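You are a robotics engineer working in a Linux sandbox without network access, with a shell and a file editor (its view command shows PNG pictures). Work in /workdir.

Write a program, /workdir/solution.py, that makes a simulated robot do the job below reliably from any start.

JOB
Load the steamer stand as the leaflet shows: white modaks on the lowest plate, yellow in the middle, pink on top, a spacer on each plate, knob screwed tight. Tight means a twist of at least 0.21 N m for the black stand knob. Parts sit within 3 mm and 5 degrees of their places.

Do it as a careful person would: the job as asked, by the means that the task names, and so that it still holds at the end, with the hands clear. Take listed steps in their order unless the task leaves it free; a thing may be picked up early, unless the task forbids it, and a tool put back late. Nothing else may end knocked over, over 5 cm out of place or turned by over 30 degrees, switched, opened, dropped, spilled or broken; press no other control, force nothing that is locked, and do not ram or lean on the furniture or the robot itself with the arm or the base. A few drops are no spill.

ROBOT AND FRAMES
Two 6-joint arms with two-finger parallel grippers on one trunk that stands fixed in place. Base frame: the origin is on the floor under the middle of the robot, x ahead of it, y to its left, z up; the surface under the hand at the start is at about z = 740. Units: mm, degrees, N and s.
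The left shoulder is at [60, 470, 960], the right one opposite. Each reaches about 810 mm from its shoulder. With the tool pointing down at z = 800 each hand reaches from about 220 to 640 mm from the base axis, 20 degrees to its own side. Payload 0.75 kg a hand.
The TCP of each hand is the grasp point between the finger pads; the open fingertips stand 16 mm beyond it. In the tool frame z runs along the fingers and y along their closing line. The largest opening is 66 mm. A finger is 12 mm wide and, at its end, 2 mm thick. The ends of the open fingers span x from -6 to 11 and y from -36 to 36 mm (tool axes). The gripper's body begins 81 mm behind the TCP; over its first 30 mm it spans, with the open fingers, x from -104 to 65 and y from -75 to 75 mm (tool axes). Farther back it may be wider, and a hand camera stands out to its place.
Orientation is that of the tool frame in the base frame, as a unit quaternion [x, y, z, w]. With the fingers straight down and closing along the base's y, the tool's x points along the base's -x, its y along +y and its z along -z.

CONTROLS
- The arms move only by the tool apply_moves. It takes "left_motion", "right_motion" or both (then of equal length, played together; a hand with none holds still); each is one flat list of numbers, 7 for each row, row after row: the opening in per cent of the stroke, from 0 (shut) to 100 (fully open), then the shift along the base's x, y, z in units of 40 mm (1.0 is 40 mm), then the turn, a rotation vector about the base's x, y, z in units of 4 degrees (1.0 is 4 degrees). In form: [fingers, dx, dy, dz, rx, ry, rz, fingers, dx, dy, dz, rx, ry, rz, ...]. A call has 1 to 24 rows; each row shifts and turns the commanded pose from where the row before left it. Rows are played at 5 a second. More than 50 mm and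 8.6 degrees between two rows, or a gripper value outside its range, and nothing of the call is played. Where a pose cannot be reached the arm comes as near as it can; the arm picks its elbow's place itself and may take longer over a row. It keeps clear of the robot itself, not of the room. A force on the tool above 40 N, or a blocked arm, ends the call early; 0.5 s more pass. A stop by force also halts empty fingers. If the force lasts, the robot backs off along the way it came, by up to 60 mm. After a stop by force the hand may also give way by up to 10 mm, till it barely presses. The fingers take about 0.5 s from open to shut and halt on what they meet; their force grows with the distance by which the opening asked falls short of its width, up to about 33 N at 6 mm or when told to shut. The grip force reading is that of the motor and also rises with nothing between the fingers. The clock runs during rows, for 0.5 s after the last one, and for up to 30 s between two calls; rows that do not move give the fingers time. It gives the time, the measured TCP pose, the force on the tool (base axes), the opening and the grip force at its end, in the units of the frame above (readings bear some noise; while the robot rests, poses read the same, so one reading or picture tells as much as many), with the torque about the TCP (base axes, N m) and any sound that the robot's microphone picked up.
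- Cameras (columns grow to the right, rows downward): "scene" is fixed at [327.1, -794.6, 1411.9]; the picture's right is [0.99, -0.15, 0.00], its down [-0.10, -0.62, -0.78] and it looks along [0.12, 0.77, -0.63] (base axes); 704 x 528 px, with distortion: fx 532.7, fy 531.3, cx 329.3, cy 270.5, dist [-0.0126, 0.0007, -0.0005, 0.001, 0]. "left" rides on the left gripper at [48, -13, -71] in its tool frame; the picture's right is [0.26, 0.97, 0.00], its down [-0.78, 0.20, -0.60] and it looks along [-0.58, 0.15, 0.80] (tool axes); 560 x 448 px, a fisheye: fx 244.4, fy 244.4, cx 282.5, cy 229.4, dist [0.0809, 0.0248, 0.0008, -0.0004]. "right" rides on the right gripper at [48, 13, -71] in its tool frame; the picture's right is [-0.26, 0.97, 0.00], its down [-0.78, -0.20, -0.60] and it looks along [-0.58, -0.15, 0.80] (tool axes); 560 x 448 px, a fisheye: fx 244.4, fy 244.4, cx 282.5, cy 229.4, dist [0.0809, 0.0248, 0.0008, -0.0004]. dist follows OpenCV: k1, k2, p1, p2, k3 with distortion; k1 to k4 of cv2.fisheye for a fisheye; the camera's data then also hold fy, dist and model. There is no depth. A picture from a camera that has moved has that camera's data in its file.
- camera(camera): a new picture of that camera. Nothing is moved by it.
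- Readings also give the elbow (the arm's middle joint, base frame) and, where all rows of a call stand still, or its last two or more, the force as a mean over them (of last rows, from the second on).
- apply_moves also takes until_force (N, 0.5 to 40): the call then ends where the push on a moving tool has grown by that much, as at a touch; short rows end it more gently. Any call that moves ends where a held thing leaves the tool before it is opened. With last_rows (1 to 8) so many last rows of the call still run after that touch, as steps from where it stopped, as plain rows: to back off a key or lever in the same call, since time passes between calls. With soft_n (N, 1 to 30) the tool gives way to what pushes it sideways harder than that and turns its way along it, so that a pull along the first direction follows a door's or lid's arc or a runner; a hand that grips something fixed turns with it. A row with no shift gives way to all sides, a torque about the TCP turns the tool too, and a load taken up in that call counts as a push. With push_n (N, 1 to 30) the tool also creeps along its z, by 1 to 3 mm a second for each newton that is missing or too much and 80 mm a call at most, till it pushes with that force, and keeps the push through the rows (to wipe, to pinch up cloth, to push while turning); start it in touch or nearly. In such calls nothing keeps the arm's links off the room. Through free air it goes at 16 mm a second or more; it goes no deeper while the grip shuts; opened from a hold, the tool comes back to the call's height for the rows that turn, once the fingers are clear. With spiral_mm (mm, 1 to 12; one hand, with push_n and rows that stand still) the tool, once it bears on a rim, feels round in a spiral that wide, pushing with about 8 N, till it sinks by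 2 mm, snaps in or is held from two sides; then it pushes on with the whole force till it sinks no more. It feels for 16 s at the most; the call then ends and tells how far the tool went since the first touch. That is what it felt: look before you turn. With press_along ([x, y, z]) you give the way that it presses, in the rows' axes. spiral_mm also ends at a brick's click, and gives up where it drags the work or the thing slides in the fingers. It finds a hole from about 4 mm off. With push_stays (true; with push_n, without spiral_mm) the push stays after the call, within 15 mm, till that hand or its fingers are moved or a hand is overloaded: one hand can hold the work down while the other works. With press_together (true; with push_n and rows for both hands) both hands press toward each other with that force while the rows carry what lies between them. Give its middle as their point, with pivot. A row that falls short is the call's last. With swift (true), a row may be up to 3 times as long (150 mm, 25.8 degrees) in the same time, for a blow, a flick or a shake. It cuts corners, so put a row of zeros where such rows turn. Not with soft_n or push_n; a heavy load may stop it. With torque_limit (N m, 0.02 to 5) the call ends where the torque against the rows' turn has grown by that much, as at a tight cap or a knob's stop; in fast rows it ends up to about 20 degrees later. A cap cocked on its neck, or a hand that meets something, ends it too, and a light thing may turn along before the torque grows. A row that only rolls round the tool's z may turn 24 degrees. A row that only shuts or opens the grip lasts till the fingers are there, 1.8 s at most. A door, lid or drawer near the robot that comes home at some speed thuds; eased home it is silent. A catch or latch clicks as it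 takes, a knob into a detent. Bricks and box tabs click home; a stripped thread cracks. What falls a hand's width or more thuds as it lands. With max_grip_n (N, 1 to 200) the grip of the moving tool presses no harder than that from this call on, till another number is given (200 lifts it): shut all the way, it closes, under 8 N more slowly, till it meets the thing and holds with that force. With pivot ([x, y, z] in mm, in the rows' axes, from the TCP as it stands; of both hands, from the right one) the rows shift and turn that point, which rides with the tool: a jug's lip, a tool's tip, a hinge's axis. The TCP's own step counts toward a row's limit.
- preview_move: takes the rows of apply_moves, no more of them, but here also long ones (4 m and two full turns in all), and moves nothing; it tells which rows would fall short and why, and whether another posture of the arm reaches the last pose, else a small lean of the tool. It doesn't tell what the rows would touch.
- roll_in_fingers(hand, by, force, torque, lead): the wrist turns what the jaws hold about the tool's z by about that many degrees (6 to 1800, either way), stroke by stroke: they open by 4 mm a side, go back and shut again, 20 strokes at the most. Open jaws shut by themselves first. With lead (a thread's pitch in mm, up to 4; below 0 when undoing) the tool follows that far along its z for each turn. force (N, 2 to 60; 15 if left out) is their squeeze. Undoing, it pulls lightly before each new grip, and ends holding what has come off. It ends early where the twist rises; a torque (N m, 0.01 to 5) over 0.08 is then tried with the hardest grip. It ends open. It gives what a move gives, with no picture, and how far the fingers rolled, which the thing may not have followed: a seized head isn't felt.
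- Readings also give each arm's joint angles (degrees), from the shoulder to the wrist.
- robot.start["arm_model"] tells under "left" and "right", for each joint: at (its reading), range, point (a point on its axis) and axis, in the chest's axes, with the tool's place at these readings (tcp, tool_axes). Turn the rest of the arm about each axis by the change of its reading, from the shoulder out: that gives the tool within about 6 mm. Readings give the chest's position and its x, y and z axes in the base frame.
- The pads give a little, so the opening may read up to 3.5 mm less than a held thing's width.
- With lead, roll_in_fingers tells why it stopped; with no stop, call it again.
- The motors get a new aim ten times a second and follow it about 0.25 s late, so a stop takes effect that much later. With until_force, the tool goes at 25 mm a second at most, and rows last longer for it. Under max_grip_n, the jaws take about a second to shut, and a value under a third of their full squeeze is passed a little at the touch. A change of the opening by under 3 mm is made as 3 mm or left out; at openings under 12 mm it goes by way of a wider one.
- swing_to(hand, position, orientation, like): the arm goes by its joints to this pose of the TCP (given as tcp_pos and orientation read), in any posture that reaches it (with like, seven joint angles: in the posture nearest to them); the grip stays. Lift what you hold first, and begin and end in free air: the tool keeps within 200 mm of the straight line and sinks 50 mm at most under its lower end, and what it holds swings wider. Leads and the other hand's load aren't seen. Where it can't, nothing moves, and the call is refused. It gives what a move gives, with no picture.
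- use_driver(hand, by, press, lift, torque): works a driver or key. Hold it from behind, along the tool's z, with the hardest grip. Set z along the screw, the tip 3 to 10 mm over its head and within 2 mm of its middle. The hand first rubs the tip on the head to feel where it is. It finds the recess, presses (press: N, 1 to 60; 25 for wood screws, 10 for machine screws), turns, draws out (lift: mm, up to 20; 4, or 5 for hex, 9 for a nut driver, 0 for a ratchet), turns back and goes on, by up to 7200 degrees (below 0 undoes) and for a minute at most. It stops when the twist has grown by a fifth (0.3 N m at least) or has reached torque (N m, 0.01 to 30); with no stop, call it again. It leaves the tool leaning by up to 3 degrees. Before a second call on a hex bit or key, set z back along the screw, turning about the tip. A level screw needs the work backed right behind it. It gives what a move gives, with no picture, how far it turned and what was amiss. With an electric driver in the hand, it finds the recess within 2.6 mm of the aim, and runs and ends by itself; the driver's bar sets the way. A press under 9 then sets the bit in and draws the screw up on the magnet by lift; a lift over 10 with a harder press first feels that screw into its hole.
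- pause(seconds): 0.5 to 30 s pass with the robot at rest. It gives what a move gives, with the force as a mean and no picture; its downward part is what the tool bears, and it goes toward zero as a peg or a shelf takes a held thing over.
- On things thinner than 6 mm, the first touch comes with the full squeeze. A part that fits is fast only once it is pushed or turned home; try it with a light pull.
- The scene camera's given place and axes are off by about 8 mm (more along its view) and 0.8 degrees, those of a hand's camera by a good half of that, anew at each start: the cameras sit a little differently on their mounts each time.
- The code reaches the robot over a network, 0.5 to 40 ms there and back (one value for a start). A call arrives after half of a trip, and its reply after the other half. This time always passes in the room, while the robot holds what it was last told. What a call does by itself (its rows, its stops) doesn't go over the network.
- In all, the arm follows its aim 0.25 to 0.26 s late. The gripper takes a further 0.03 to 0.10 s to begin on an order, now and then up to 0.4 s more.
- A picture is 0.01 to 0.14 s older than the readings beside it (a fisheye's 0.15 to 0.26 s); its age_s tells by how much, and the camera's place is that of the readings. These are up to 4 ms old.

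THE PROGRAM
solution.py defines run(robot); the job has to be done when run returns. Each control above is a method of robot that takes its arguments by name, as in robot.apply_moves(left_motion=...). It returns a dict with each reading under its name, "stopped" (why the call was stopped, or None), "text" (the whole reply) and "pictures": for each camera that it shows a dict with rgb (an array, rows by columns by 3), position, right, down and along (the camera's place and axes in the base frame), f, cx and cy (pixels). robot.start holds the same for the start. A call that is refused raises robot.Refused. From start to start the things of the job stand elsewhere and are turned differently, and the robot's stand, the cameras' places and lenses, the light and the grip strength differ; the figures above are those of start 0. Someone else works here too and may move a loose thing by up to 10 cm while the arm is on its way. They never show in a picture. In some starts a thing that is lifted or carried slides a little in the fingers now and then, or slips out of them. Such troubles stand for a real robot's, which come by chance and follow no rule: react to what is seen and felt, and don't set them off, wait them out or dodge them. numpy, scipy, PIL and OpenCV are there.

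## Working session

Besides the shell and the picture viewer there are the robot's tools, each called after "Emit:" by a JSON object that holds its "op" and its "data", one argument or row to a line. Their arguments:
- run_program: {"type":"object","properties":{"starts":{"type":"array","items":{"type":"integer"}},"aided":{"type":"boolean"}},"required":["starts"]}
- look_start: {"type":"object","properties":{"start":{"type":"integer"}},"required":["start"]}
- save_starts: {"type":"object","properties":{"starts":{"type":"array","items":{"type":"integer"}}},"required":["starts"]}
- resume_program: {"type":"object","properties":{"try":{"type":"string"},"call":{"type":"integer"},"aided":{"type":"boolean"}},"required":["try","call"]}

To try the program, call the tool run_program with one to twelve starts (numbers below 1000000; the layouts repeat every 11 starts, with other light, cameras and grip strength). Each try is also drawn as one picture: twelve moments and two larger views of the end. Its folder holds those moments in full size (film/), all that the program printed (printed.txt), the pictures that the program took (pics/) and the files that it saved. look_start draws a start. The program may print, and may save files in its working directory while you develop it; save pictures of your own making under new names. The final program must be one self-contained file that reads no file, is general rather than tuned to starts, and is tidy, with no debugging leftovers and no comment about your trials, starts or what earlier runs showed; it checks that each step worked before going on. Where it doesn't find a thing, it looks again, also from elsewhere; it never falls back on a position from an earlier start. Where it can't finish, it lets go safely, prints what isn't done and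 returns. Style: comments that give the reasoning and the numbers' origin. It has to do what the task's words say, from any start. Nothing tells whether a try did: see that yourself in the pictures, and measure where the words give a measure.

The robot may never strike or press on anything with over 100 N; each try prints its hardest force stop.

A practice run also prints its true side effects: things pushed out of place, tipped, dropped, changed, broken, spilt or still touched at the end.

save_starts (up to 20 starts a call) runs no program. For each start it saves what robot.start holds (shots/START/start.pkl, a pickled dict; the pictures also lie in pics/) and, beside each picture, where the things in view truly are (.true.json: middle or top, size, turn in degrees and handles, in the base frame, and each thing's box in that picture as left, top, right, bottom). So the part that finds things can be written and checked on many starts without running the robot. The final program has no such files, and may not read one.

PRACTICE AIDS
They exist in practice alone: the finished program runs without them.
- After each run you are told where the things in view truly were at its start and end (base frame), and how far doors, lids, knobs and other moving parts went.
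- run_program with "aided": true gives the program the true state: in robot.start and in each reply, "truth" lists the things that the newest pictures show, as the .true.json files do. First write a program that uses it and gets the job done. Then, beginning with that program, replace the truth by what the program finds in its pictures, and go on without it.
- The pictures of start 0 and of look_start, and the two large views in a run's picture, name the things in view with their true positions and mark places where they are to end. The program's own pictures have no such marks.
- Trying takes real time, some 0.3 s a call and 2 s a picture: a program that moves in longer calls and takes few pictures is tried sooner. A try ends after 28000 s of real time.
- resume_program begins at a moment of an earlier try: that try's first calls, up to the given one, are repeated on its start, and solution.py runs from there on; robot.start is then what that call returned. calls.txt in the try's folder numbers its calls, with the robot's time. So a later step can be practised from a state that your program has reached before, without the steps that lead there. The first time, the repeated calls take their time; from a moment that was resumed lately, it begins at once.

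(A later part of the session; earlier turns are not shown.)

```bash
cd /workdir && cat src/c_view.py
```

```text
# ------------------------------------------------------------------ pictures

def blur(image, sigma):
    return cv2.GaussianBlur(image, (0, 0), sigma)


def ramp(x, nought, one):
    return np.clip((x - nought) / (one - nought), 0, 1)


def sample(image, uv):
    return map_coordinates(image, [uv[..., 1], uv[..., 0]], order=1, mode='nearest')


def pixels(image, uv):
    """Like sample, for a grid of places and any number of channels."""
    return cv2.remap(image, uv.astype(np.float32), None, cv2.INTER_LINEAR, borderMode=cv2.BORDER_REPLICATE)


def peak_offset(before, peak, after):
    """Where between three samples the parabola through them has its top."""
    return np.clip(.5 * (before - after) / np.minimum(before - 2 * peak + after, -1e-9), -.5, .5)


class View:
    """A fisheye picture of a hand camera, with the joint readings at which it was taken."""

    def __init__(self, picture, build, q, opening):
        self.build, self.q, self.opening = build, q, opening
        self.rgb = picture['rgb'].astype(np.float32)
        self.gray = self.rgb.mean(2)
        self.focal = np.array([picture['f'], picture['fy']])
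        self.centre = np.array([picture['cx'], picture['cy']])
        self.dist = np.array(picture['dist'])
        self.place()

    def place(self):
        self.p, self.R = self.build.camera(self.q)[:2]

    def colours(self):
        """For each colour a map from 0 to 1. They go by log(R/G) and log(B/G), which light and
        shade leave alone: table -.2 and .1, leaf -.4 and -1, white and steel .05 and -.15,
        yellow .25 and -1.4, pink .65 and .2, brass .15 and -.8; a colour cast adds about .1."""
        rgb = blur(self.rgb, .7)
        red, blue = (np.log((rgb[..., k] + 4) / (rgb[..., 1] + 4)) for k in (0, 2))
        table = ramp(blue - red, 0, .2) * ramp(rgb[..., 2], 30, 50)
        light = rgb.max(2) / np.median(np.r_[rgb[..., 2][table > .9], np.full(3000, 140)])
        brass = ramp(red, -.2, .03) * ramp(blue, -.2, -.55)
        return {'table': table,
                'leaf': ramp(red, -.1, -.3) * ramp(blue, -.25, -.7),
                'white': (ramp(red, -.3, -.06) * ramp(red, .45, .2) * ramp(red - blue, -.15, .08)
                          * ramp(blue, -.85, -.5) * ramp(light, .4, .6)),
                'yellow': ramp(red, -.25, .15) * ramp(blue, -.4, -1),
                'pink': ramp(red, .1, .5) * ramp(blue, -.7, -.3),
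                'brass': brass,
                'black': ramp(light, .85, .5) * ramp(blue, -.55, -.25) * (1 - table * ramp(light, .3, .55))}

    def ground(self, kind):
        """What a loose part stands on: the table, or for a modak the tray's leaf as well."""
        return self.colours['table'] + (kind in MODAKS) * self.colours['leaf']

    def project(self, X):
        X = (X - self.p) @ self.R
        r = np.hypot(X[..., 0], X[..., 1]) + 1e-9
        angle = np.arctan2(r, X[..., 2])
        radius = angle * np.polyval([*self.dist[::-1], 1], np.minimum(angle, 1.6) ** 2)
        return X[..., :2] * (radius / r)[..., None] * self.focal + self.centre

    def edge(self, points, along, out):
        """Pixels of points on an edge, and the edge's normals in the picture on the side of out."""
        uv = self.project(points)
        normal = unit((self.project(points + .1 * along) - uv)[:, ::-1] * [1, -1])
        return uv, normal * np.sign(((self.project(points + .1 * out) - uv) * normal).sum(1))[:, None]

    def shows(self, points):
        """Whether points lie in the lens's circle and are not behind a finger."""
        uv, (p, R), eye = self.project(points), self.build.tool(self.q), self.build.lens()[0]
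        rays = (points - p) @ R - eye
        steps = np.minimum(np.arange(16, 125, 2.), norm(rays)[..., None] - 2)
        x, y, z = np.moveaxis(eye + unit(rays)[..., None, :] * steps[..., None], -1, 0)
        y, back = np.abs(y) - self.opening / 2, 16 - z
        wedge = (back > -1) & (y < 4 + .42 * back) & (x > -3.5 - .35 * back) & (x < 10 + .22 * back)
        knuckle = (y < 31) & (np.hypot(x - 15, back - 66) < 19)
        hidden = ((wedge | knuckle) & (y > .1 * back - .7) | (back > 95) & (x < 22)).any(-1)
        return (~hidden & np.all((uv > 4) & (uv < np.array(self.gray.shape[::-1]) - 5), -1)
                & (norm((uv - self.centre) / self.focal) < 1.12))

    def warp(self, image, points):
        return cv2.remap(image, self.project(points).astype(np.float32), None, cv2.INTER_LINEAR)

    def plan(self, image, xs, ys, z):
        """The image as seen from straight above, if all in it lay at height z."""
        return self.warp(image, np.stack([*np.meshgrid(xs, ys), np.full((len(ys), len(xs)), z)], -1))


def find_edges(cue, uv, outward, reach):
    """Looks along each normal for the steepest fall of the cue, or in a colour picture for the
    steepest change; gives the places and the falls."""
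    s = np.arange(-reach - 1.5, reach + 1.6, .5)
    profile = pixels(cue, uv[:, None] + outward[:, None] * s[:, None])
    fall = profile[:, :-4] - profile[:, 4:]
    fall = norm(fall) if fall.ndim == 3 else fall
    i, k = np.arange(len(uv)), 1 + (fall[:, 1:-1] * (1 - .3 * (s[3:-3] / reach) ** 2)).argmax(1)
    offset = s[k + 2] + .5 * peak_offset(fall[i, k - 1], fall[i, k], fall[i, k + 1])
    is_peak = (fall[i, k] >= fall[i, k - 1]) & (fall[i, k] >= fall[i, k + 1])
    return uv + outward * offset[:, None], fall[i, k] * is_peak


def peaks(score, least, width):
    """Row and column of each local top of a map, the highest first."""
    found = np.argwhere((score > least) & (score == cv2.dilate(score, np.ones((width, width)))))
    return found[np.argsort(-score[tuple(found.T)])]


class Fit:
    """A thing's pose as one view shows it, kept in the camera's frame. good tells which of the
    matches agree with it."""

    def __init__(self, view, p, R, covariance, good):
        self.view, self.good, self.doubt = view, good, 1.
        self.local_p, self.local_R = (p - view.p) @ view.R, view.R.T @ R
        axes = np.kron(np.eye(2), view.R)
        self.covariance = axes.T @ covariance @ axes

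    def pose(self):
        self.view.place()
        return self.view.p + self.view.R @ self.local_p, self.view.R @ self.local_R

    def in_tool(self):
        lens_p, lens_R = self.view.build.lens()
        return lens_p + lens_R @ self.local_p, lens_R @ self.local_R

    def scatter(self):
        """The pose's covariance in the room's axes."""
        axes = np.kron(np.eye(2), self.view.R)
        return axes @ self.covariance @ axes.T


def spread(*deviations, axes=np.eye(3)):
    """The covariance of a pose: mm along and degrees about the given axes."""
    axes = np.kron(np.eye(2), axes)
    return axes @ np.diag(np.square(deviations, dtype=float)) @ axes.T


def align(view, p, R, prior, match, reaches, swell=1e-3, shift=0.):
    """Shifts and turns a model till it lies on the picture.

    match(p, R, reach) gives model points, for each a direction in the picture, the pixel where
    it was found and that pixel's uncertainty. prior is the covariance of the given pose. Blur
    may swell or shrink a whole outline by about swell pixels; that is fitted too, lest it pass
    for a change of distance. The search begins at the given pose plus shift.
    """
    p0, R0, prior, grown = p, R, np.linalg.inv(block_diag(prior, swell ** 2)), 0.
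    p = p + shift
    for reach in reaches:
        points, direction, found, sigma = match(p, R, reach)
        if len(points) < 8:
            return None
        for _ in range(3):
            arms = points @ R.T
            uv = view.project(p + arms)
            slope = np.column_stack([((view.project(p + arms + .01 * e) - uv) * direction).sum(1) / .01
                                     for e in np.eye(3)])
            J = np.column_stack([slope, np.cross(arms, slope) * DEG, np.ones(len(uv))]) / sigma[:, None]
            gap = ((found - uv) * direction).sum(1) - grown
            weight = 1 / (1 + (gap / np.maximum(1.5 * sigma, reach / 3)) ** 2)
            information = J.T @ (J * weight[:, None]) + prior
            step = np.linalg.solve(information, J.T @ (weight * gap / sigma)
                                   + prior @ np.r_[p0 - p, rotvec(R0 @ R.T), -grown])
            p, R, grown = p + step[:3], turn(step[3:6]) @ R, grown + step[6]
    return Fit(view, p, R, np.linalg.inv(information)[:6, :6], np.abs(gap) < 2 * sigma)


# ------------------------------------------------------------------- fingers
# Three edges of the finger on the +y side, with the jaws shut, as triangulated from pictures at
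# several openings: first point, last point and a direction that leads into the finger.

FINGER_EDGES = np.array([[[8.6, 3.9, 13], [13.5, 13.6, -10], [-1, 0, 0]],
                         [[-2.9, .7, 13], [-11, 3, -10], [.3, 1, 0]],
                         [[0, .45, 16], [6, .45, 16], [0, 1, -.5]]])


def fit_fingers(views):
    """The tool's pose in its own camera. In the mean of several pictures the dark fingers stand
    out against a room that averages to grey."""
    view, gray = views[-1], blur(np.mean([view.gray for view in views], 0), .5)
    share = np.linspace(0, 1, 14)[:, None, None]
    first, last, inward = FINGER_EDGES.transpose(1, 0, 2)
    points, along, inward = (np.vstack([part, part * [1, -1, 1]]) for part in (
        (first + share * (last - first) + [0, view.opening / 2, 0]).reshape(-1, 3),
        np.tile(unit(last - first), (len(share), 1)), np.tile(inward, (len(share), 1))))

    def match(p, R, reach):
        uv, outward = view.edge(points @ R.T + p, along @ R.T, -inward @ R.T)
        found, fall = find_edges(-gray, uv, outward, reach)
        ok = fall > 12
        return points[ok], outward[ok], found[ok], np.full(ok.sum(), .4)

    view.place()
    p, R = view.build.tool(view.q)
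    outward = view.edge(points @ R.T + p, along @ R.T, -inward @ R.T)[1]
    shifts = np.array(list(itertools.product(np.arange(-14, 14.1, 1.75), repeat=3)))
    uv = view.project(points @ R.T + p + shifts[:, None])
    contrast = np.minimum(sample(gray, uv + 3 * outward) - sample(gray, uv - 3 * outward), 50).mean(1)
    fit = align(view, p + shifts[contrast.argmax()], R, spread(8, 8, 8, .5, .5, .5), match, (5, 3, 2, 1.5))
    return fit if fit and fit.good.sum() > .6 * len(points) else None


# --------------------------------------------------------------------- parts
# Every part is round about its own z, with its origin in the middle of its underside. Outlines
# are (radius, height) pairs, measured in close pictures; steps are the columns that cover it.

class Kind:
    def __init__(self, name, colour, outline, steps, floor=TABLE, rough=.15):
        self.name, self.colour, self.steps, self.floor, self.rough = name, colour, steps, floor, rough
        self.radius, self.height = np.max(outline, 0)
        self.middle = UP * self.height / 2
        self.cloud = np.vstack([ring(r, z, 48) for r, z in outline])
        self.underside = np.vstack([ring(r, 0, int(r / 2) + 1) for r in np.arange(self.radius, 0, -12)])


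ROD_RADIUS, ROD_TOP, BOSS_TOP, TRAY_FLOOR = 4., TABLE + 200, TABLE + 30, TABLE + 5
MODAK_OUTLINE = [(12.5, 0), (15, 2), (17, 5), (18.4, 9), (18.8, 14), (18.2, 19), (16.5, 23.5), (1.2, 40)]
MODAKS = [Kind(colour + ' modak', colour, MODAK_OUTLINE, [(20, 23), (13, 32), (6, 40)], TRAY_FLOOR, .4)
          for colour in ('white', 'yellow', 'pink')]
PLATE = Kind('plate', 'leaf', [(81, 0), (81, 7), (10.5, 20)], [(81, 8), (11, 20)])
SPACER = Kind('spacer', 'brass', [(11, 0), (11, 31.3), (10.3, 32)], [(11, 32)])
KNOB = Kind('knob', 'black', [(15.5, 0), (16.2, 1), (16.2, 21), (13.5, 24.5)], [(17, 25)])
STAND = Kind('stand', 'white', [(69.5, 7.5)], [(70, 15), (18, 30), (ROD_RADIUS, 200)])
KINDS = [PLATE, STAND, SPACER, KNOB, *MODAKS]

# That outline is a modak's mean one. Eleven ridges stand out of it, here at every 2 mm of height.
RIDGE_HEIGHTS = np.arange(3, 39, 2.)
RIDGE_RADII = np.array([18.2, 19.4, 19.9, 20.1, 20.2, 20.2, 20.1, 19.8, 19.2, 18.3, 17.1, 15.5, 13.6, 11.3, 8.9,
                        6.6, 4.9, 3.4])
RIDGES = np.array([ring(r, z, 11) for r, z in zip(RIDGE_RADII, RIDGE_HEIGHTS)])

# A plate's x runs through one of its four leaf-lined cups; between them lie rows of steam holes.
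PLATE_FACE, CUP_RADIUS, CUP_RIM = 4., 21.9, 3.2
CUPS = ring(50., PLATE_FACE, 4)
HOLES = np.array([r * toward(45 + 90 * k + side) + PLATE_FACE * UP for k in range(4)
                  for r, side in ((28, 0), (40, 0), (52, 0), (72, 0), (64, 6.875), (64, -6.875))])


def silhouette(view, kind, p, R, n=64):
    """Points round a part's outline (its own frame), their pixels and outward normals."""
    cloud = kind.cloud
    rays = cloud - (view.p - p) @ R
    ahead = unit(rays.mean(0))
    flat = rays @ np.linalg.svd(ahead[None])[2][1:].T / (rays @ ahead)[:, None]
    loop = cv2.convexHull(flat.astype(np.float32), returnPoints=False)[:, 0]
    loop = np.r_[loop, loop[0]]
    length = np.r_[0, np.cumsum(norm(np.diff(flat[loop], axis=0)))]
    points, onward = (np.column_stack([np.interp((np.arange(n) + shift) / n * length[-1], length, c)
                                       for c in cloud[loop].T]) for shift in (.5, .7))
    return points, *view.edge(points @ R.T + p, (onward - points) @ R.T, (points - kind.middle) @ R.T)


def trial_shifts(prior, reach, pitch):
    """A grid in the plane in which a thing's place is least known."""
    t = np.linspace(-reach, reach, 2 * int(reach / pitch) + 1)
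    return np.array(list(itertools.product(t, t))) @ np.linalg.eigh(prior[:3, :3])[1][:, 1:].T


def rate(fit, kind):
    """Notes on a fit: seen, how much of the outline is in view; free, how much of that has bare
    ground outside; fill, how much inside has the right colour."""
    view, (p, R) = fit.view, fit.pose()
    points, uv, outward = silhouette(view, kind, p, R)
    inner = np.vstack([kind.middle + (points - kind.middle) * k for k in (.4, .8)]) @ R.T + p
    shown, step = view.shows(points @ R.T + p) + 1e-6, 2.5 + 2 * view.focal[0] / norm(p - view.p)
    fit.seen = shown.mean()
    fit.free = np.average(sample(view.ground(kind), uv + outward * step), weights=shown)
    fit.fill = np.average(sample(view.colours[kind.colour], view.project(inner)), weights=view.shows(inner) + 1e-6)


def fit_solid(view, kind, p, R, prior, reach):
    """Fits a part's outline, which may be reach mm off. It is first tried as a whole all round,
    so that no stray edge catches it. share is how much of it fits."""
    cue, scale = view.colours[kind.colour], view.focal[0] / norm(p + R @ kind.middle - view.p)
    sigma = .45 + kind.rough * scale
    points, _, outward = silhouette(view, kind, p, R)
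    shown = view.shows(points @ R.T + p)
    if shown.sum() < 8:
        return None
    shifts = trial_shifts(prior, reach, 1.2 / max(scale, 1))
    uv, step = view.project(points[shown] @ R.T + p + shifts[:, None]), outward[shown] * (1 + sigma)
    inside, outside = (pixels(view.rgb, uv + way * step) for way in (-1, 1))
    own, beyond = (pixels(cue, uv + 1.5 * way * step) for way in (-1, 1))
    contrast = np.minimum(norm(np.log((inside + 10) / (outside + 10))) / .5, 1)
    score = (own * contrast + (own - beyond) / 2).mean(1) - .05 * (norm(shifts) / reach) ** 2

    def match(p, R, reach):
        points, uv, outward = silhouette(view, kind, p, R)
        found, fall = find_edges(view.rgb, uv, outward, reach)
        ok = view.shows(points @ R.T + p) & (fall > 12) & (sample(cue, found - 2.5 * outward) > .4)
        return points[ok], outward[ok], found[ok], np.full(ok.sum(), sigma)

    fit = align(view, p, R, prior, match, np.array([2.5, 2, 1.5, 1]) + sigma, .3 + sigma / 2, shifts[score.argmax()])
    if fit:
        rate(fit, kind)
        fit.share = fit.good.sum() / max(fit.seen * len(points), 1)
    return fit


def fit_modak(view, kind, p, R, prior, reach, squeeze):
    """Fits a modak's ridges in a close view, to about 0.2 mm. They are first tried at all turns
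    and places within reach mm. squeeze is the matrix by which the fingers deform it."""
    scale, shade = view.focal[0] / norm(p + kind.middle - view.p), np.log(blur(view.rgb, .6) + 10)
    points, along = RIDGES.reshape(-1, 3), unit(np.gradient(RIDGES, axis=0)).reshape(-1, 3)

    def ridges(p, R):
        # A ridge shows where the ray to the camera misses the body, whose pleats are a fifth deep.
        A = squeeze @ R
        rays = unit(np.linalg.solve(A, view.p - p) - points)[:, None] * np.arange(1.5, 36, 1.5)[:, None]
        x, y, z = np.moveaxis(points[:, None] + rays, -1, 0)
        body = np.interp(z, RIDGE_HEIGHTS, RIDGE_RADII, 0, 0) * (1 - .2 * np.abs(np.sin(5.5 * np.arctan2(y, x))))
        ok = (np.hypot(x, y) > body).all(1) & view.shows(points @ A.T + p)
        return points[ok] @ A.T @ R, *view.edge(points[ok] @ A.T + p, along[ok] @ A.T, UP + np.cross(UP, points[ok]))

    shifts, trials = trial_shifts(prior, reach, .6), []
    for turned in (R @ rz(360 / 11 * k / 12) for k in range(12)):
        shown, _, normal = ridges(p, turned)
        if len(shown) < 25:
            return None
        uv, step = view.project(shown @ turned.T + p + shifts[:, None]), normal * max(1, scale / 2)
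        contrast = np.sqrt(np.minimum(norm(pixels(shade, uv + step) - pixels(shade, uv - step)), .5))
        own = np.maximum(*(pixels(view.colours[kind.colour], uv + 1.5 * way * step) for way in (-1, 1)))
        score = (contrast * (.5 + own / 2)).mean(1)
        trials.append((score.max(), turned, shifts[score.argmax()]))
    _, turned, shift = max(trials, key=lambda trial: trial[0])

    def match(p, R, reach):
        shown, uv, normal = ridges(p, R)
        found, fall = find_edges(shade, uv, normal, reach)
        ok = fall > .04
        return shown[ok], normal[ok], found[ok], np.hypot(.25 + .08 * scale, .04 / fall[ok])

    fit = align(view, p, turned, prior, match, (2.5, 2, 1.5, 1.5), shift=shift)
    if fit:
        rate(fit, kind)
        fit.share = fit.good.sum() / max(len(ridges(*fit.pose())[0]), 1)
    return fit


def spots(view, kind, around, radius, pitch=2.5):
    """Places where a patch of the part's colour and size stands free."""
    size, z = kind.radius + kind.height / 5, kind.floor + kind.height / 2
    t = np.arange(-int(size / pitch) - 5, int(size / pitch) + 6) * pitch
    r = np.hypot(t, t[:, None])
    disc, rim = r < .9 * kind.radius, (r > size + 2) & (r < size + 12)
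    xs, ys = (np.arange(c - radius - t[-1], c + radius + t[-1], pitch) for c in around[:2])
    score = cv2.filter2D(view.plan(view.colours[kind.colour], xs, ys, z), -1,
                         (disc / disc.sum() - rim / rim.sum()).astype(np.float32))
    places = [np.array([xs[i], ys[j], kind.floor]) for j, i in peaks(score, .4, len(t) // 2)]
    return [p for p in places if norm(p[:2] - around[:2]) < radius and view.shows(p + kind.middle)]


def plate_candidates(view, around, radius, heights, pitch=4.):
    """Places where four green spots stand round a bare middle: the fourth harmonic of the green
    on a ring finds them at any turn, and its phase is that turn."""
    X, Y = np.meshgrid(*[np.arange(-92, 93, pitch)] * 2)
    r, a = np.hypot(X, Y), np.arctan2(Y, X)
    cups = norm(np.stack([X, Y], -1)[:, :, None] - CUPS[:, :2]).min(-1) < CUP_RADIUS
    band, bare = (r > 30) & (r < 70), (r < 24) | (r > 78) & (r < 92)
    wave = band * np.exp(4j * a) / np.sum(cups * band * np.cos(4 * a))
    xs, ys = (np.arange(c - radius - 92, c + radius + 93, pitch) for c in around[:2])
    found, best = [], []
    for z in heights:
        plan = view.plan(view.colours['leaf'], xs, ys, z + PLATE_FACE + CUP_RIM)
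        real, imaginary, stray = (cv2.filter2D(plan, -1, kernel.astype(np.float32))
                                  for kernel in (wave.real, wave.imag, bare / bare.sum()))
        score = np.hypot(real, imaginary) - 2 * stray
        found += [(score[j, i], np.array([xs[i], ys[j], z]), rz(bearing([real[j, i], imaginary[j, i]]) / 4))
                  for j, i in peaks(score, .4, 21)]
    for _, p, R in sorted(found, key=lambda item: -item[0]):
        if norm(p[:2] - around[:2]) < radius and all(
                norm(unit(p - view.p) - unit(other - view.p)) * norm(p - view.p) > 40 for other, _ in best):
            best.append((p, R))
    return best


def find_holes(view, p, R, reach):
    """Each hole is sought in a patch of the plate's own plane, where it is a dark 3 mm spot from
    any side, up to reach pixels or half as many mm off. Gives the holes found, their pixels and
    the uncertainty of these."""
    t = np.arange(-7, 7.1, .5)
    patch = np.stack([*np.meshgrid(t, t), np.zeros((len(t), len(t)))], -1)
    holes = HOLES[view.shows(HOLES @ R.T + p)]
    if not len(holes):
        return []
    uv = view.project((holes[:, None, None] + patch) @ R.T + p)
    gray = cv2.remap(view.gray, uv.reshape(-1, len(t), 2).astype(np.float32), None,
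                     cv2.INTER_CUBIC).reshape(uv.shape[:3])
    fine, wide = (np.exp(-.5 * ((t[:, None] - t) / sigma) ** 2) for sigma in (1., 2.2))
    fine, wide = (G @ gray @ G.T / np.outer(G.sum(1), G.sum(1)) for G in (fine, wide))
    darks, mid, found = (wide - fine) / (wide + 10), len(t) // 2, []
    for hole, dark, shade, at in zip(holes, darks, gray, uv):
        near = (norm(at - at[mid, mid]) < reach + .5) & (norm(patch) < 4) | (norm(patch) < reach / 2)
        j, i = np.unravel_index(np.where(near, dark, -1).argmax(), dark.shape)
        around = shade[np.abs(norm(patch - patch[j, i]) - 3.2) < .3]
        if dark[j, i] >= max(.012, dark[j - 1:j + 2, i - 1:i + 2].max()) and around.min() > .6 * around.max() > 20:
            shift = .5 * np.array([peak_offset(*dark[j, i - 1:i + 2]), peak_offset(*dark[j - 1:j + 2, i]), 0])
            size = norm(at[mid, mid + 1] - at[mid, mid]) + norm(at[mid + 1, mid] - at[mid, mid])
            found.append((hole, view.project(R @ (hole + patch[j, i] + shift) + p),
                          np.hypot(.12 + .004 / dark[j, i], .06 * size)))
    return found


def fit_plate(view, p, R, prior, reach=10., by_cups=True):
    """The cups' outlines, which may be reach pixels off, bring the model close; the holes, found
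    to 0.2 px, make it exact. holes counts those that fit. In a flat view the steel rings mirror
    the leaves and mislead; from a good guess the holes alone then do better."""
    green, radial = view.colours['leaf'], np.tile(ring(1, 0, 36), (4, 1))
    rims, holes = np.repeat(CUPS, 36, 0) + CUP_RIM * UP + CUP_RADIUS * radial, []

    def match(p, R, reach):
        uv, outward = view.edge(rims @ R.T + p, np.cross(UP, radial) @ R.T, radial @ R.T)
        found, fall = find_edges(green, uv, outward, reach)
        ok = (view.shows(rims @ R.T + p) & (fall > .15) & (sample(green, found - 2 * outward) > .5)
              & (sample(view.gray, found + 2.5 * outward) > 40) & (by_cups or reach < 4))
        holes[:] = find_holes(view, p, R, reach) if reach < 4 or not by_cups else []
        blurred = .4 + .4 * view.focal[0] / norm(rims[ok] @ R.T + p - view.p)
        points = [rims[ok]] + [[hole, hole] for hole, _, _ in holes]
        direction = [outward[ok]] + [np.eye(2)] * len(holes)
        found = [found[ok]] + [[spot, spot] for _, spot, _ in holes]
        sigma = [blurred * (1 if len(holes) < 5 else 5)] + [[s, s] for _, _, s in holes]
        return np.vstack(points), np.vstack(direction), np.vstack(found), np.concatenate(sigma)

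    fit = align(view, p, R, prior, match, (reach, max(reach * .6, 4), max(reach * .3, 4), 3.5, 2.5, 2, 1.5))
    if fit:
        fit.holes = fit.good[len(fit.good) - 2 * len(holes):].reshape(-1, 2).all(1).sum()
    return fit


def detect(view, kind, radius=400.):
    """Fits of all parts of a kind that stand free within radius of the place under the camera."""
    if kind is PLATE:
        fits = [fit_plate(view, p, R, spread(20, 20, 2, 1, 1, 10))
                for p, R in plate_candidates(view, view.p, radius, [TABLE])]
        return [fit for fit in fits if fit and fit.holes >= 8]
    fits = [fit_solid(view, kind, p, np.eye(3), spread(10, 10, 1, .1, .1, .1), 14)
            for p in spots(view, kind, view.p, radius)]
    return [fit for fit in fits if fit and fit.seen > .6 and fit.share > .27 and fit.free > .7
            and fit.fill > (.9 if kind is STAND else .65)]


def sight_rod(view, p, low, reach=10., pitch=.2):
    """The upright plane through the camera in which the rod stands, as (normal, offset), or None.
    The chrome takes any colour, so it is told by two long edges its width apart."""
    view.place()
    across = np.cross(UP, unit(at_height(p - view.p, 0)))
    s, width = np.arange(-reach - 6, reach + 6, pitch), int(2 * ROD_RADIUS / pitch)
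    axis = at_height(p, 0) + np.arange(low, ROD_TOP - 1.5, .7)[:, None] * UP
    rows = axis[view.shows(axis + 6 * across) & view.shows(axis - 6 * across)]
    if len(rows) < 10:
        return None
    strip = cv2.GaussianBlur(view.warp(view.rgb, rows[:, None] + s[:, None] * across), (0, 0), 1.2, sigmaY=3)
    edges = np.sqrt(norm(np.gradient(strip, axis=1))).mean(0) ** 2
    score = np.sqrt(edges[:-width] * edges[width:])
    k = 1 + score[1:-1].argmax()
    if score[k] < 1.3 * score[np.abs(np.arange(len(score)) - k) > 1.5 / pitch].max():
        return None
    centre = p + across * (s[k] + ROD_RADIUS + pitch * peak_offset(*score[k - 1:k + 2]))
    normal = np.cross(UP, unit(at_height(centre - view.p, 0)))[:2]
    return normal, normal @ centre[:2]
```

```bash
cd /workdir && cat src/d_survey.py src/e_plan.py src/f_room.py
```

```text
# --------------------------------------------------------------- calibration

class Mark:
    """A plate at rest on the table: x, y, z and its turn about the vertical."""

    def __init__(self, fit):
        p, R = fit.pose()
        self.x = np.array([p[0], p[1], TABLE, bearing(R[:, 0])])
        self.guess = self.x.copy()


class Survey:
    """Finds both arms' errors and the places of the plates together, by least squares over all
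    sightings so far: a plate at rest has to come out at one place from every view."""

    VIEW_SCATTER = np.diag([.3, .3, .3, .08, .08, .08]) ** 2   # play that no reading shows

    def __init__(self, builds):
        self.builds, self.views, self.marks = builds, {}, []
        self.fingers = {}

    def add(self, fit, within=80.):
        p = fit.pose()[0]
        mark = min(self.marks, key=lambda mark: norm(mark.x[:2] - p[:2]), default=None)
        if mark is None or norm(mark.x[:2] - p[:2]) >= within:
            mark = Mark(fit)
            self.marks.append(mark)
        self.views.setdefault(fit.view, []).append((mark, fit))

    def split_moved(self, view):
        """A plate that does not fit its mark at all has been moved, and gets a new one."""
        for mark, fit in [sighting for sighting in self.views[view] if sighting[1].chi > 40]:
            self.views[view].remove((mark, fit))
            fit.doubt = 1.
            self.add(fit, 0)
            self.solve(3)

    def equations(self, view, sightings, slot, size):
        """The gaps between sightings and marks, their slopes and covariance, for one view."""
        eye, axes, slope = view.build.camera(view.q)
        both, gaps, J, G, blocks = np.kron(np.eye(2), axes), [], [], [], []
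        for mark, fit in sightings:
            arm, seen_R = axes @ fit.local_p, axes @ fit.local_R
            yaw = mark.x[3] + 90 * np.round((bearing(seen_R[:, 0]) - mark.x[3]) / 90)
            carry = np.block([[np.eye(3), -skew(arm) * DEG], [np.zeros((3, 3)), np.eye(3)]])
            row = np.zeros((6, size))
            row[:, slot[view.build]] = carry @ slope
            row[:, slot[mark]] = -np.eye(6)[:, [0, 1, 2, 5]]
            gaps.append(np.r_[eye + arm - mark.x[:3], rotvec(seen_R @ rz(-yaw))])
            blocks.append(both @ fit.covariance @ both.T)
            J.append(row)
            G.append(carry)
        return gaps, J, G, blocks

    def solve(self, rounds=2):
        owners, slot, size = self.builds + self.marks, {}, 0
        for owner in owners:
            slot[owner] = slice(size, size + len(owner.x))
            size += len(owner.x)
        mean, weight = np.zeros(size), np.zeros(size)
        for build in self.builds:
            weight[slot[build]] = build.SPREAD ** -2.
        for mark in self.marks:
            mean[slot[mark]], weight[slot[mark]] = mark.guess, np.array([1e3, 1e3, .3, 1e3]) ** -2
        for _ in range(rounds):
            x = np.concatenate([owner.x for owner in owners])
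            H, g = np.diag(weight), weight * (mean - x)
            for build, fit in self.fingers.items():
                p, R = fit.in_tool()
                J = np.zeros((6, size))
                J[:, slot[build]][:, 11:17] = np.block([[np.eye(3), -skew(p - build.lens()[0]) * DEG],
                                                        [np.zeros((3, 3)), np.eye(3)]])
                WJ = J / np.array([[.3], [.3], [.4], [.5], [.5], [.25]]) ** 2
                H += J.T @ WJ
                g -= WJ.T @ np.r_[p, rotvec(R)]
            for view, sightings in self.views.items():
                gaps, J, G, blocks = self.equations(view, sightings, slot, size)
                C = block_diag(*[block * fit.doubt for block, (_, fit) in zip(blocks, sightings)])
                C += np.vstack(G) @ self.VIEW_SCATTER @ np.vstack(G).T
                WJ = np.linalg.solve(C, np.vstack(J))
                H += np.vstack(J).T @ WJ
                g -= WJ.T @ np.concatenate(gaps)
                view.equations = gaps, J, G, blocks
            step = np.linalg.solve(H, g)
            for owner in owners:
                owner.x += step[slot[owner]]
            # A sighting that stays far off its mark counts for less in the next round.
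            for view, sightings in self.views.items():
                for (_, fit), gap, row, carry, block in zip(sightings, *view.equations):
                    left = gap + row @ step
                    fit.chi = left @ np.linalg.solve(block + carry @ self.VIEW_SCATTER @ carry.T, left) / len(left)
                    fit.doubt = max(1., fit.chi / 3) ** 2


# ------------------------------------------------------------------ planning
# Obstacles are upright columns (x, y, radius, top); the hand is a cloud of points.

def box_points(x, y, z, pitch=12.):
    """Points on the faces of a box, given by its three spans."""
    axes = [np.linspace(low, high, int(np.ceil((high - low) / pitch)) + 1) for low, high in (x, y, z)]
    grid = np.stack(np.meshgrid(*axes), -1).reshape(-1, 3)
    return grid[np.any((grid == grid.min(0)) | (grid == grid.max(0)), 1)]


def finger_points():
    """The finger on the +y side with the jaws shut: a wedge that widens and thickens from its tip."""
    points = []
    for back in (0, 5, 10, 16, 23, 31, 40, 50, 60, 70, 82, 94):
        across = np.linspace(max(-2.5 - .35 * back, -30), 9 + .22 * back, 2 + back // 14)
        points += [(x, y, 16 - back) for x in across
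                   for y in np.linspace(.1 * back, min(2.5 + .42 * back, 27), 2 + back // 40)]
    return np.array(points)


def hand_points(side):
    """Rail, motor, wrist, the housing on the -x side and the fisheye on its stalk (tool frame)."""
    right = np.vstack([box_points((-21, 21), (-76, 76), (-105, -80)),
                       *(ring(31, z, 16) for z in range(-93, -147, -13)),
                       box_points((-33, 33), (-33, 33), (-230, -146), 22),
                       box_points((-106, -32), (-22, 22), (-146, -101), 15),
                       box_points((43, 66), (0, 26), (-100, -77)),
                       box_points((20, 40), (7, 19), (-106, -88)),
                       box_points((20, 34), (-12, 7), (-106, -93))])
    return right if side == 'right' else right * [1, -1, 1]


FINGER, HANDS = finger_points(), {side: hand_points(side) for side in SHOULDER}
TRUNK_FRONT, TRUNK_TOP = 215., 855.   # the robot's own base beside the table, with 15 mm to spare


def hand_shape(side, opening, carried=()):
    finger = FINGER + [0, opening / 2, 0]
    return np.vstack([HANDS[side], finger, finger * [1, -1, 1], np.reshape(carried, (-1, 3))])


def gap(points, columns):
    """The least distance from the points to the columns and the robot's base, up to 40 mm."""
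    least = np.maximum(points[:, 0] - TRUNK_FRONT, points[:, 2] - TRUNK_TOP).min()
    columns = np.reshape(columns, (-1, 4))
    low, high, reach = points.min(0), points.max(0), columns[:, 2:3] + 40
    near = columns[np.all((columns[:, :2] + reach > low[:2]) & (columns[:, :2] - reach < high[:2]), 1)
                   & (columns[:, 3] + 40 > low[2])]
    if len(near):
        x, y, z = points[points[:, 2] < near[:, 3].max() + 40].T[:, :, None]
        out, over = np.hypot(x - near[:, 0], y - near[:, 1]) - near[:, 2], z - near[:, 3]
        least = np.where((out > 0) & (over > 0), np.hypot(out, over), np.maximum(out, over)).min(initial=least)
    return min(least, 40.)


def strain(q):
    """How bad a posture is: nought for an easy one, one at the edge of what works. Near full
    stretch friction reads as a large force, a straight wrist cannot be steered, and folded up
    the arm meets its own base."""
    if q is None:
        return np.inf
    excess = [(60 - q[2]) / 24, (q[2] - 130) / 18, (q[1] - 60) / 9.5, (28 - q[4]) / 19, (q[4] - 108) / 14,
              (abs(q[3]) - 145) / 23, (abs(q[5]) - 145) / 23]
    return max(0, *excess) ** 2


def hardship(arm, p, R, rise, shape, columns):
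    """How bad it is to come straight down by rise to a pose: one is the edge of what works, be
    it by strain or by coming within 4 mm of something."""
    cost = max(strain(arm.build.joints(p + z * UP, R)) for z in np.linspace(0, rise, 2 + int(rise / 70)))
    return cost if cost > 1 else cost + (max(0, 16 - gap(shape @ R.T + p, columns)) / 12) ** 2


def route(arm, goal, columns, shape, margin=22.):
    """Joint waypoints to the goal that keep hand and forearm clear: the shortest way through
    places above the start and the goal and through postures with the arm drawn in."""
    def room(q):
        p, R, points, axes = arm.build.chain(q)
        forearm = np.linspace(points[2], points[3], 12)[:, None] + np.outer([-30, 0, 30], axes[1]) - 40 * UP
        cloud = np.vstack([shape @ R.T + p, *forearm])
        return min(gap(cloud, columns), cloud[:, 2].min() - TABLE)

    def lifted(q):
        """Postures above q and to its sides, drawn in toward the shoulder where the arm is too short."""
        p, R = arm.build.tool(q)
        inward = unit(at_height(SHOULDER[arm.side] - p, 0))
        for z, aside in itertools.product((830, 900, 985, 1030), (0, -45, 45)):
            for back in (0, 25, 50, 90) if z > p[2] + 20 else ():
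                above = arm.build.joints(at_height(p, z) + back * inward + aside * np.cross(UP, inward), R)
                if strain(above) < 1.5 and np.abs(above - q).max() < 150:
                    yield above
                    break

    def clear(a, b):
        # Close to its ends the way may be as tight as they are.
        for q in np.linspace(a, b, int(np.abs((b - a) / [1, 1, 1.5, 4, 3, 5]).max()) + 2)[1:]:
            p = arm.build.tool(q)[0]
            if room(q) < min(margin, *(least - 2 + norm(p - end) / 6 for end, least in ends)):
                return False
        return True

    ends = [(arm.build.tool(q)[0], room(q)) for q in (arm.q, goal)]
    drawn_in = [np.r_[swing, bend, q[3:]] for q in (arm.q, goal) for bend in ((0, 90), (-25, 105))
                for swing in (arm.q[0], goal[0], 0)]
    nodes = [goal, arm.q, *lifted(arm.q), *lifted(goal), *drawn_in]
    length = norm((np.array(nodes)[:, None] - nodes) * [8, 8, 6, 2, 3, 1]) + 10
    queue, reached = [(0., 0., [1, 1])], set()
    while queue:
        _, so_far, way = heapq.heappop(queue)
        if way[-1] in reached or not clear(nodes[way[-2]], nodes[way[-1]]):
            continue
        if way[-1] == 0:
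            return [nodes[k] for k in way[1:]]
        reached.add(way[-1])
        for k, more in enumerate(length[way[-1]]):
            heapq.heappush(queue, (so_far + more + length[k, 0], so_far + more, way + [k]))
    if margin > 12:
        return route(arm, goal, columns, shape, margin - 7)
    raise Trouble(f'the {arm.side} arm finds no free way')


# ------------------------------------------------------- what stands where

class Thing:
    def __init__(self, kind, p, R=np.eye(3)):
        self.kind, self.p, self.R = kind, p, R
        self.checked = True   # seen since it was last let go

    def columns(self):
        return [[*self.p[:2], radius, self.p[2] + top] for radius, top in self.kind.steps]


def refit(view, kind, p, R, prior, reach, squeeze=np.eye(3)):
    """A part's pose from a close view, given one that may be reach mm off; or None."""
    if kind is PLATE:
        far = np.clip(reach * view.focal[0] / norm(p - view.p), 6, 16)
        fits = [fit_plate(view, p, R, prior, *way) for way in ((5, False), (min(far, 12), False), (far, True))]
        return max((fit for fit in fits if fit and fit.holes >= 5), key=lambda fit: fit.holes, default=None)
    fit = (fit_modak(view, kind, p, R, prior, reach, squeeze) if kind in MODAKS
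           else fit_solid(view, kind, p, R, prior, reach))
    return fit if fit and fit.seen > .25 and fit.share > .25 and fit.fill > .6 else None


class Room:
    """The two arms and what is known of the things around them."""

    # x, y, heading and tilt of the hand for views from above its half of the table; the first
    # is also where it waits. The right arm's are the mirror image.
    OVERVIEW = [(320, 400, -15, 0), (520, 400, -8, 15), (510, 150, -35, 15), (340, 110, -52, 5)]
    OVERVIEW_HEIGHT = ROD_TOP + 65

    def __init__(self, robot):
        self.robot = robot
        self.left, self.right = self.arms = [Arm(robot, side) for side in SHOULDER]
        self.loose, self.loaded, self.overviews = [], [], []

    def all(self, kind):
        return [thing for thing in self.loose if thing.kind is kind]

    def columns(self, *without):
        """Till the stand is found, anything may be as high as its rod."""
        unknown = [] if self.all(STAND) else [[0, 0, 2000, ROD_TOP]]
        return unknown + [column for thing in self.loose + self.loaded if thing not in without
                          for column in thing.columns()]

    def shape(self, arm):
        carried = arm.held.kind.underside @ arm.hold[1].T + arm.hold[0] if arm.held else ()
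        return hand_shape(arm.side, arm.opening, carried)

    def go(self, arm, p, R, margin=22.):
        if arm.adrift:
            arm.anchor()
        arm.sweep(route(arm, arm.joints(p, R), self.columns(), self.shape(arm), margin))

    def go_over(self, arm, x, y, heading, tilt):
        mirror = 1 if arm is self.left else -1
        self.go(arm, np.array([x, mirror * y, self.OVERVIEW_HEIGHT]), pointing(mirror * heading, tilt))

    def park(self, arm):
        self.go_over(arm, *self.OVERVIEW[0])

    def overview(self, arm, shift=(0, 0, 0, 0)):
        views = []
        for place in self.OVERVIEW:
            self.go_over(arm, *np.add(place, shift))
            views.append(arm.look())
        return views

    def note(self, view):
        """Brings the map up to date: drops what the view shows to be gone, adds what it shows."""
        view.place()
        self.overviews = self.overviews[-31:] + [view]
        for thing in list(self.loose):
            inside = thing.p + thing.kind.middle + ring(.6 * thing.kind.radius, 0, 12)
            inside = inside[view.shows(inside)]
            if (len(inside) > 5 and norm((thing.p - view.p)[:2]) < 400
                    and sample(view.ground(thing.kind), view.project(inside)).mean() > .4):
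                self.loose.remove(thing)
        stack = [column for thing in self.loaded for column in thing.columns()]
        for kind in KINDS:
            for fit in detect(view, kind):
                p, R = fit.pose()
                clash = [thing for thing in self.loose
                         if norm((thing.p - p)[:2]) < .8 * (thing.kind.radius + kind.radius)]
                if (gap(np.linspace(view.p, p + kind.middle, 40), stack) < 0
                        or any(KINDS.index(thing.kind) < min(KINDS.index(kind), 2) for thing in clash)):
                    continue
                thing = next((thing for thing in clash if thing.kind is kind), Thing(kind, p))
                thing.p, thing.R = at_height(p, kind.floor), rz(bearing(R[:, 0]))
                self.loose = [other for other in self.loose if other not in clash] + [thing]

    def search(self, arm, shift=(0, 0, 0, 0)):
        for view in self.overview(arm, shift):
            self.note(view)

    def find(self, arm, kind):
        """The loose parts of a kind; if none is known, it is looked for from two sets of places."""
        for shift in (0, 0, 0, 0), (-25, 50, 30, 0):
            if not self.all(kind):
                self.search(arm, shift)
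        if not self.all(kind):
            raise Trouble(f'no {kind.name} is in sight')
        return self.all(kind)

    # The readings put a hand centimetres off its true place, so both arms are first calibrated
    # on the plates, whose holes give a full pose in every view.

    def calibrate(self, survey, view):
        view.place()
        known = sum(other.build is view.build for other in survey.views) > 2
        for p, R in plate_candidates(view, view.p, 520, TABLE + np.array([0] if known else [-30, 0, 30])):
            fit = fit_plate(view, p, R, spread(30, 30, 30, 6, 6, 10))
            if fit and fit.holes >= 16:
                survey.add(fit)
        if view in survey.views:
            survey.solve(3)
            survey.split_moved(view)

    def plate_view(self, arm, plate, distance, heading, tilt, roll):
        """A hand pose that has the plate in view above the fingers, leaning further if need be."""
        lens_p, lens_R = arm.build.lens()
        for more in range(0, 45, 5):
            R = pointing(bearing(plate - SHOULDER[arm.side]) + heading * (1 - more / 50), tilt + more, roll)
            p = plate - (distance + 2 * more) * unit(R @ lens_R @ [0, -.3, 1]) - R @ lens_p
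            if strain(arm.build.joints(p, R)) < .8 and gap(self.shape(arm) @ R.T + p, self.columns()) > 35:
                return p, R
        return None

    def survey(self):
        survey, views = Survey([arm.build for arm in self.arms]), []
        for arm in self.arms:
            self.park(arm)
        for arm in self.arms:
            views += self.overview(arm)
            self.park(arm)
            fingers = fit_fingers(views[-4:])
            if fingers:
                survey.fingers[arm.build] = fingers
            for view in views[-4:]:
                self.calibrate(survey, view)
        for view in views:
            self.note(view)
        if not survey.marks:
            raise Trouble('no plate is in sight')
        for arm in self.arms:
            wanted = [(0, 230, 0, 10, 0), (0, 220, 35, 35, 0), (0, 220, -35, 35, 0),
                      (0, 240, 0, 15, 90), (0, 240, 0, 15, -90), (0, 240, 0, 20, 150)]
            for rank, *wish in wanted + [(1, 200, 0, 30, 0), (2, 200, 0, 30, 0)] * (arm is self.left):
                plates = sorted((plate.p for plate in self.all(PLATE)), key=lambda p: norm(p - SHOULDER[arm.side]))
                pose = rank < len(plates) and self.plate_view(arm, plates[rank], *wish)
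                if pose:
                    self.go(arm, *pose, 35)
                    views.append(arm.look())
                    self.calibrate(survey, views[-1])
                    self.note(views[-1])
            self.park(arm)
        self.loose, self.overviews = [], []
        for view in views:
            self.note(view)
        return survey
```

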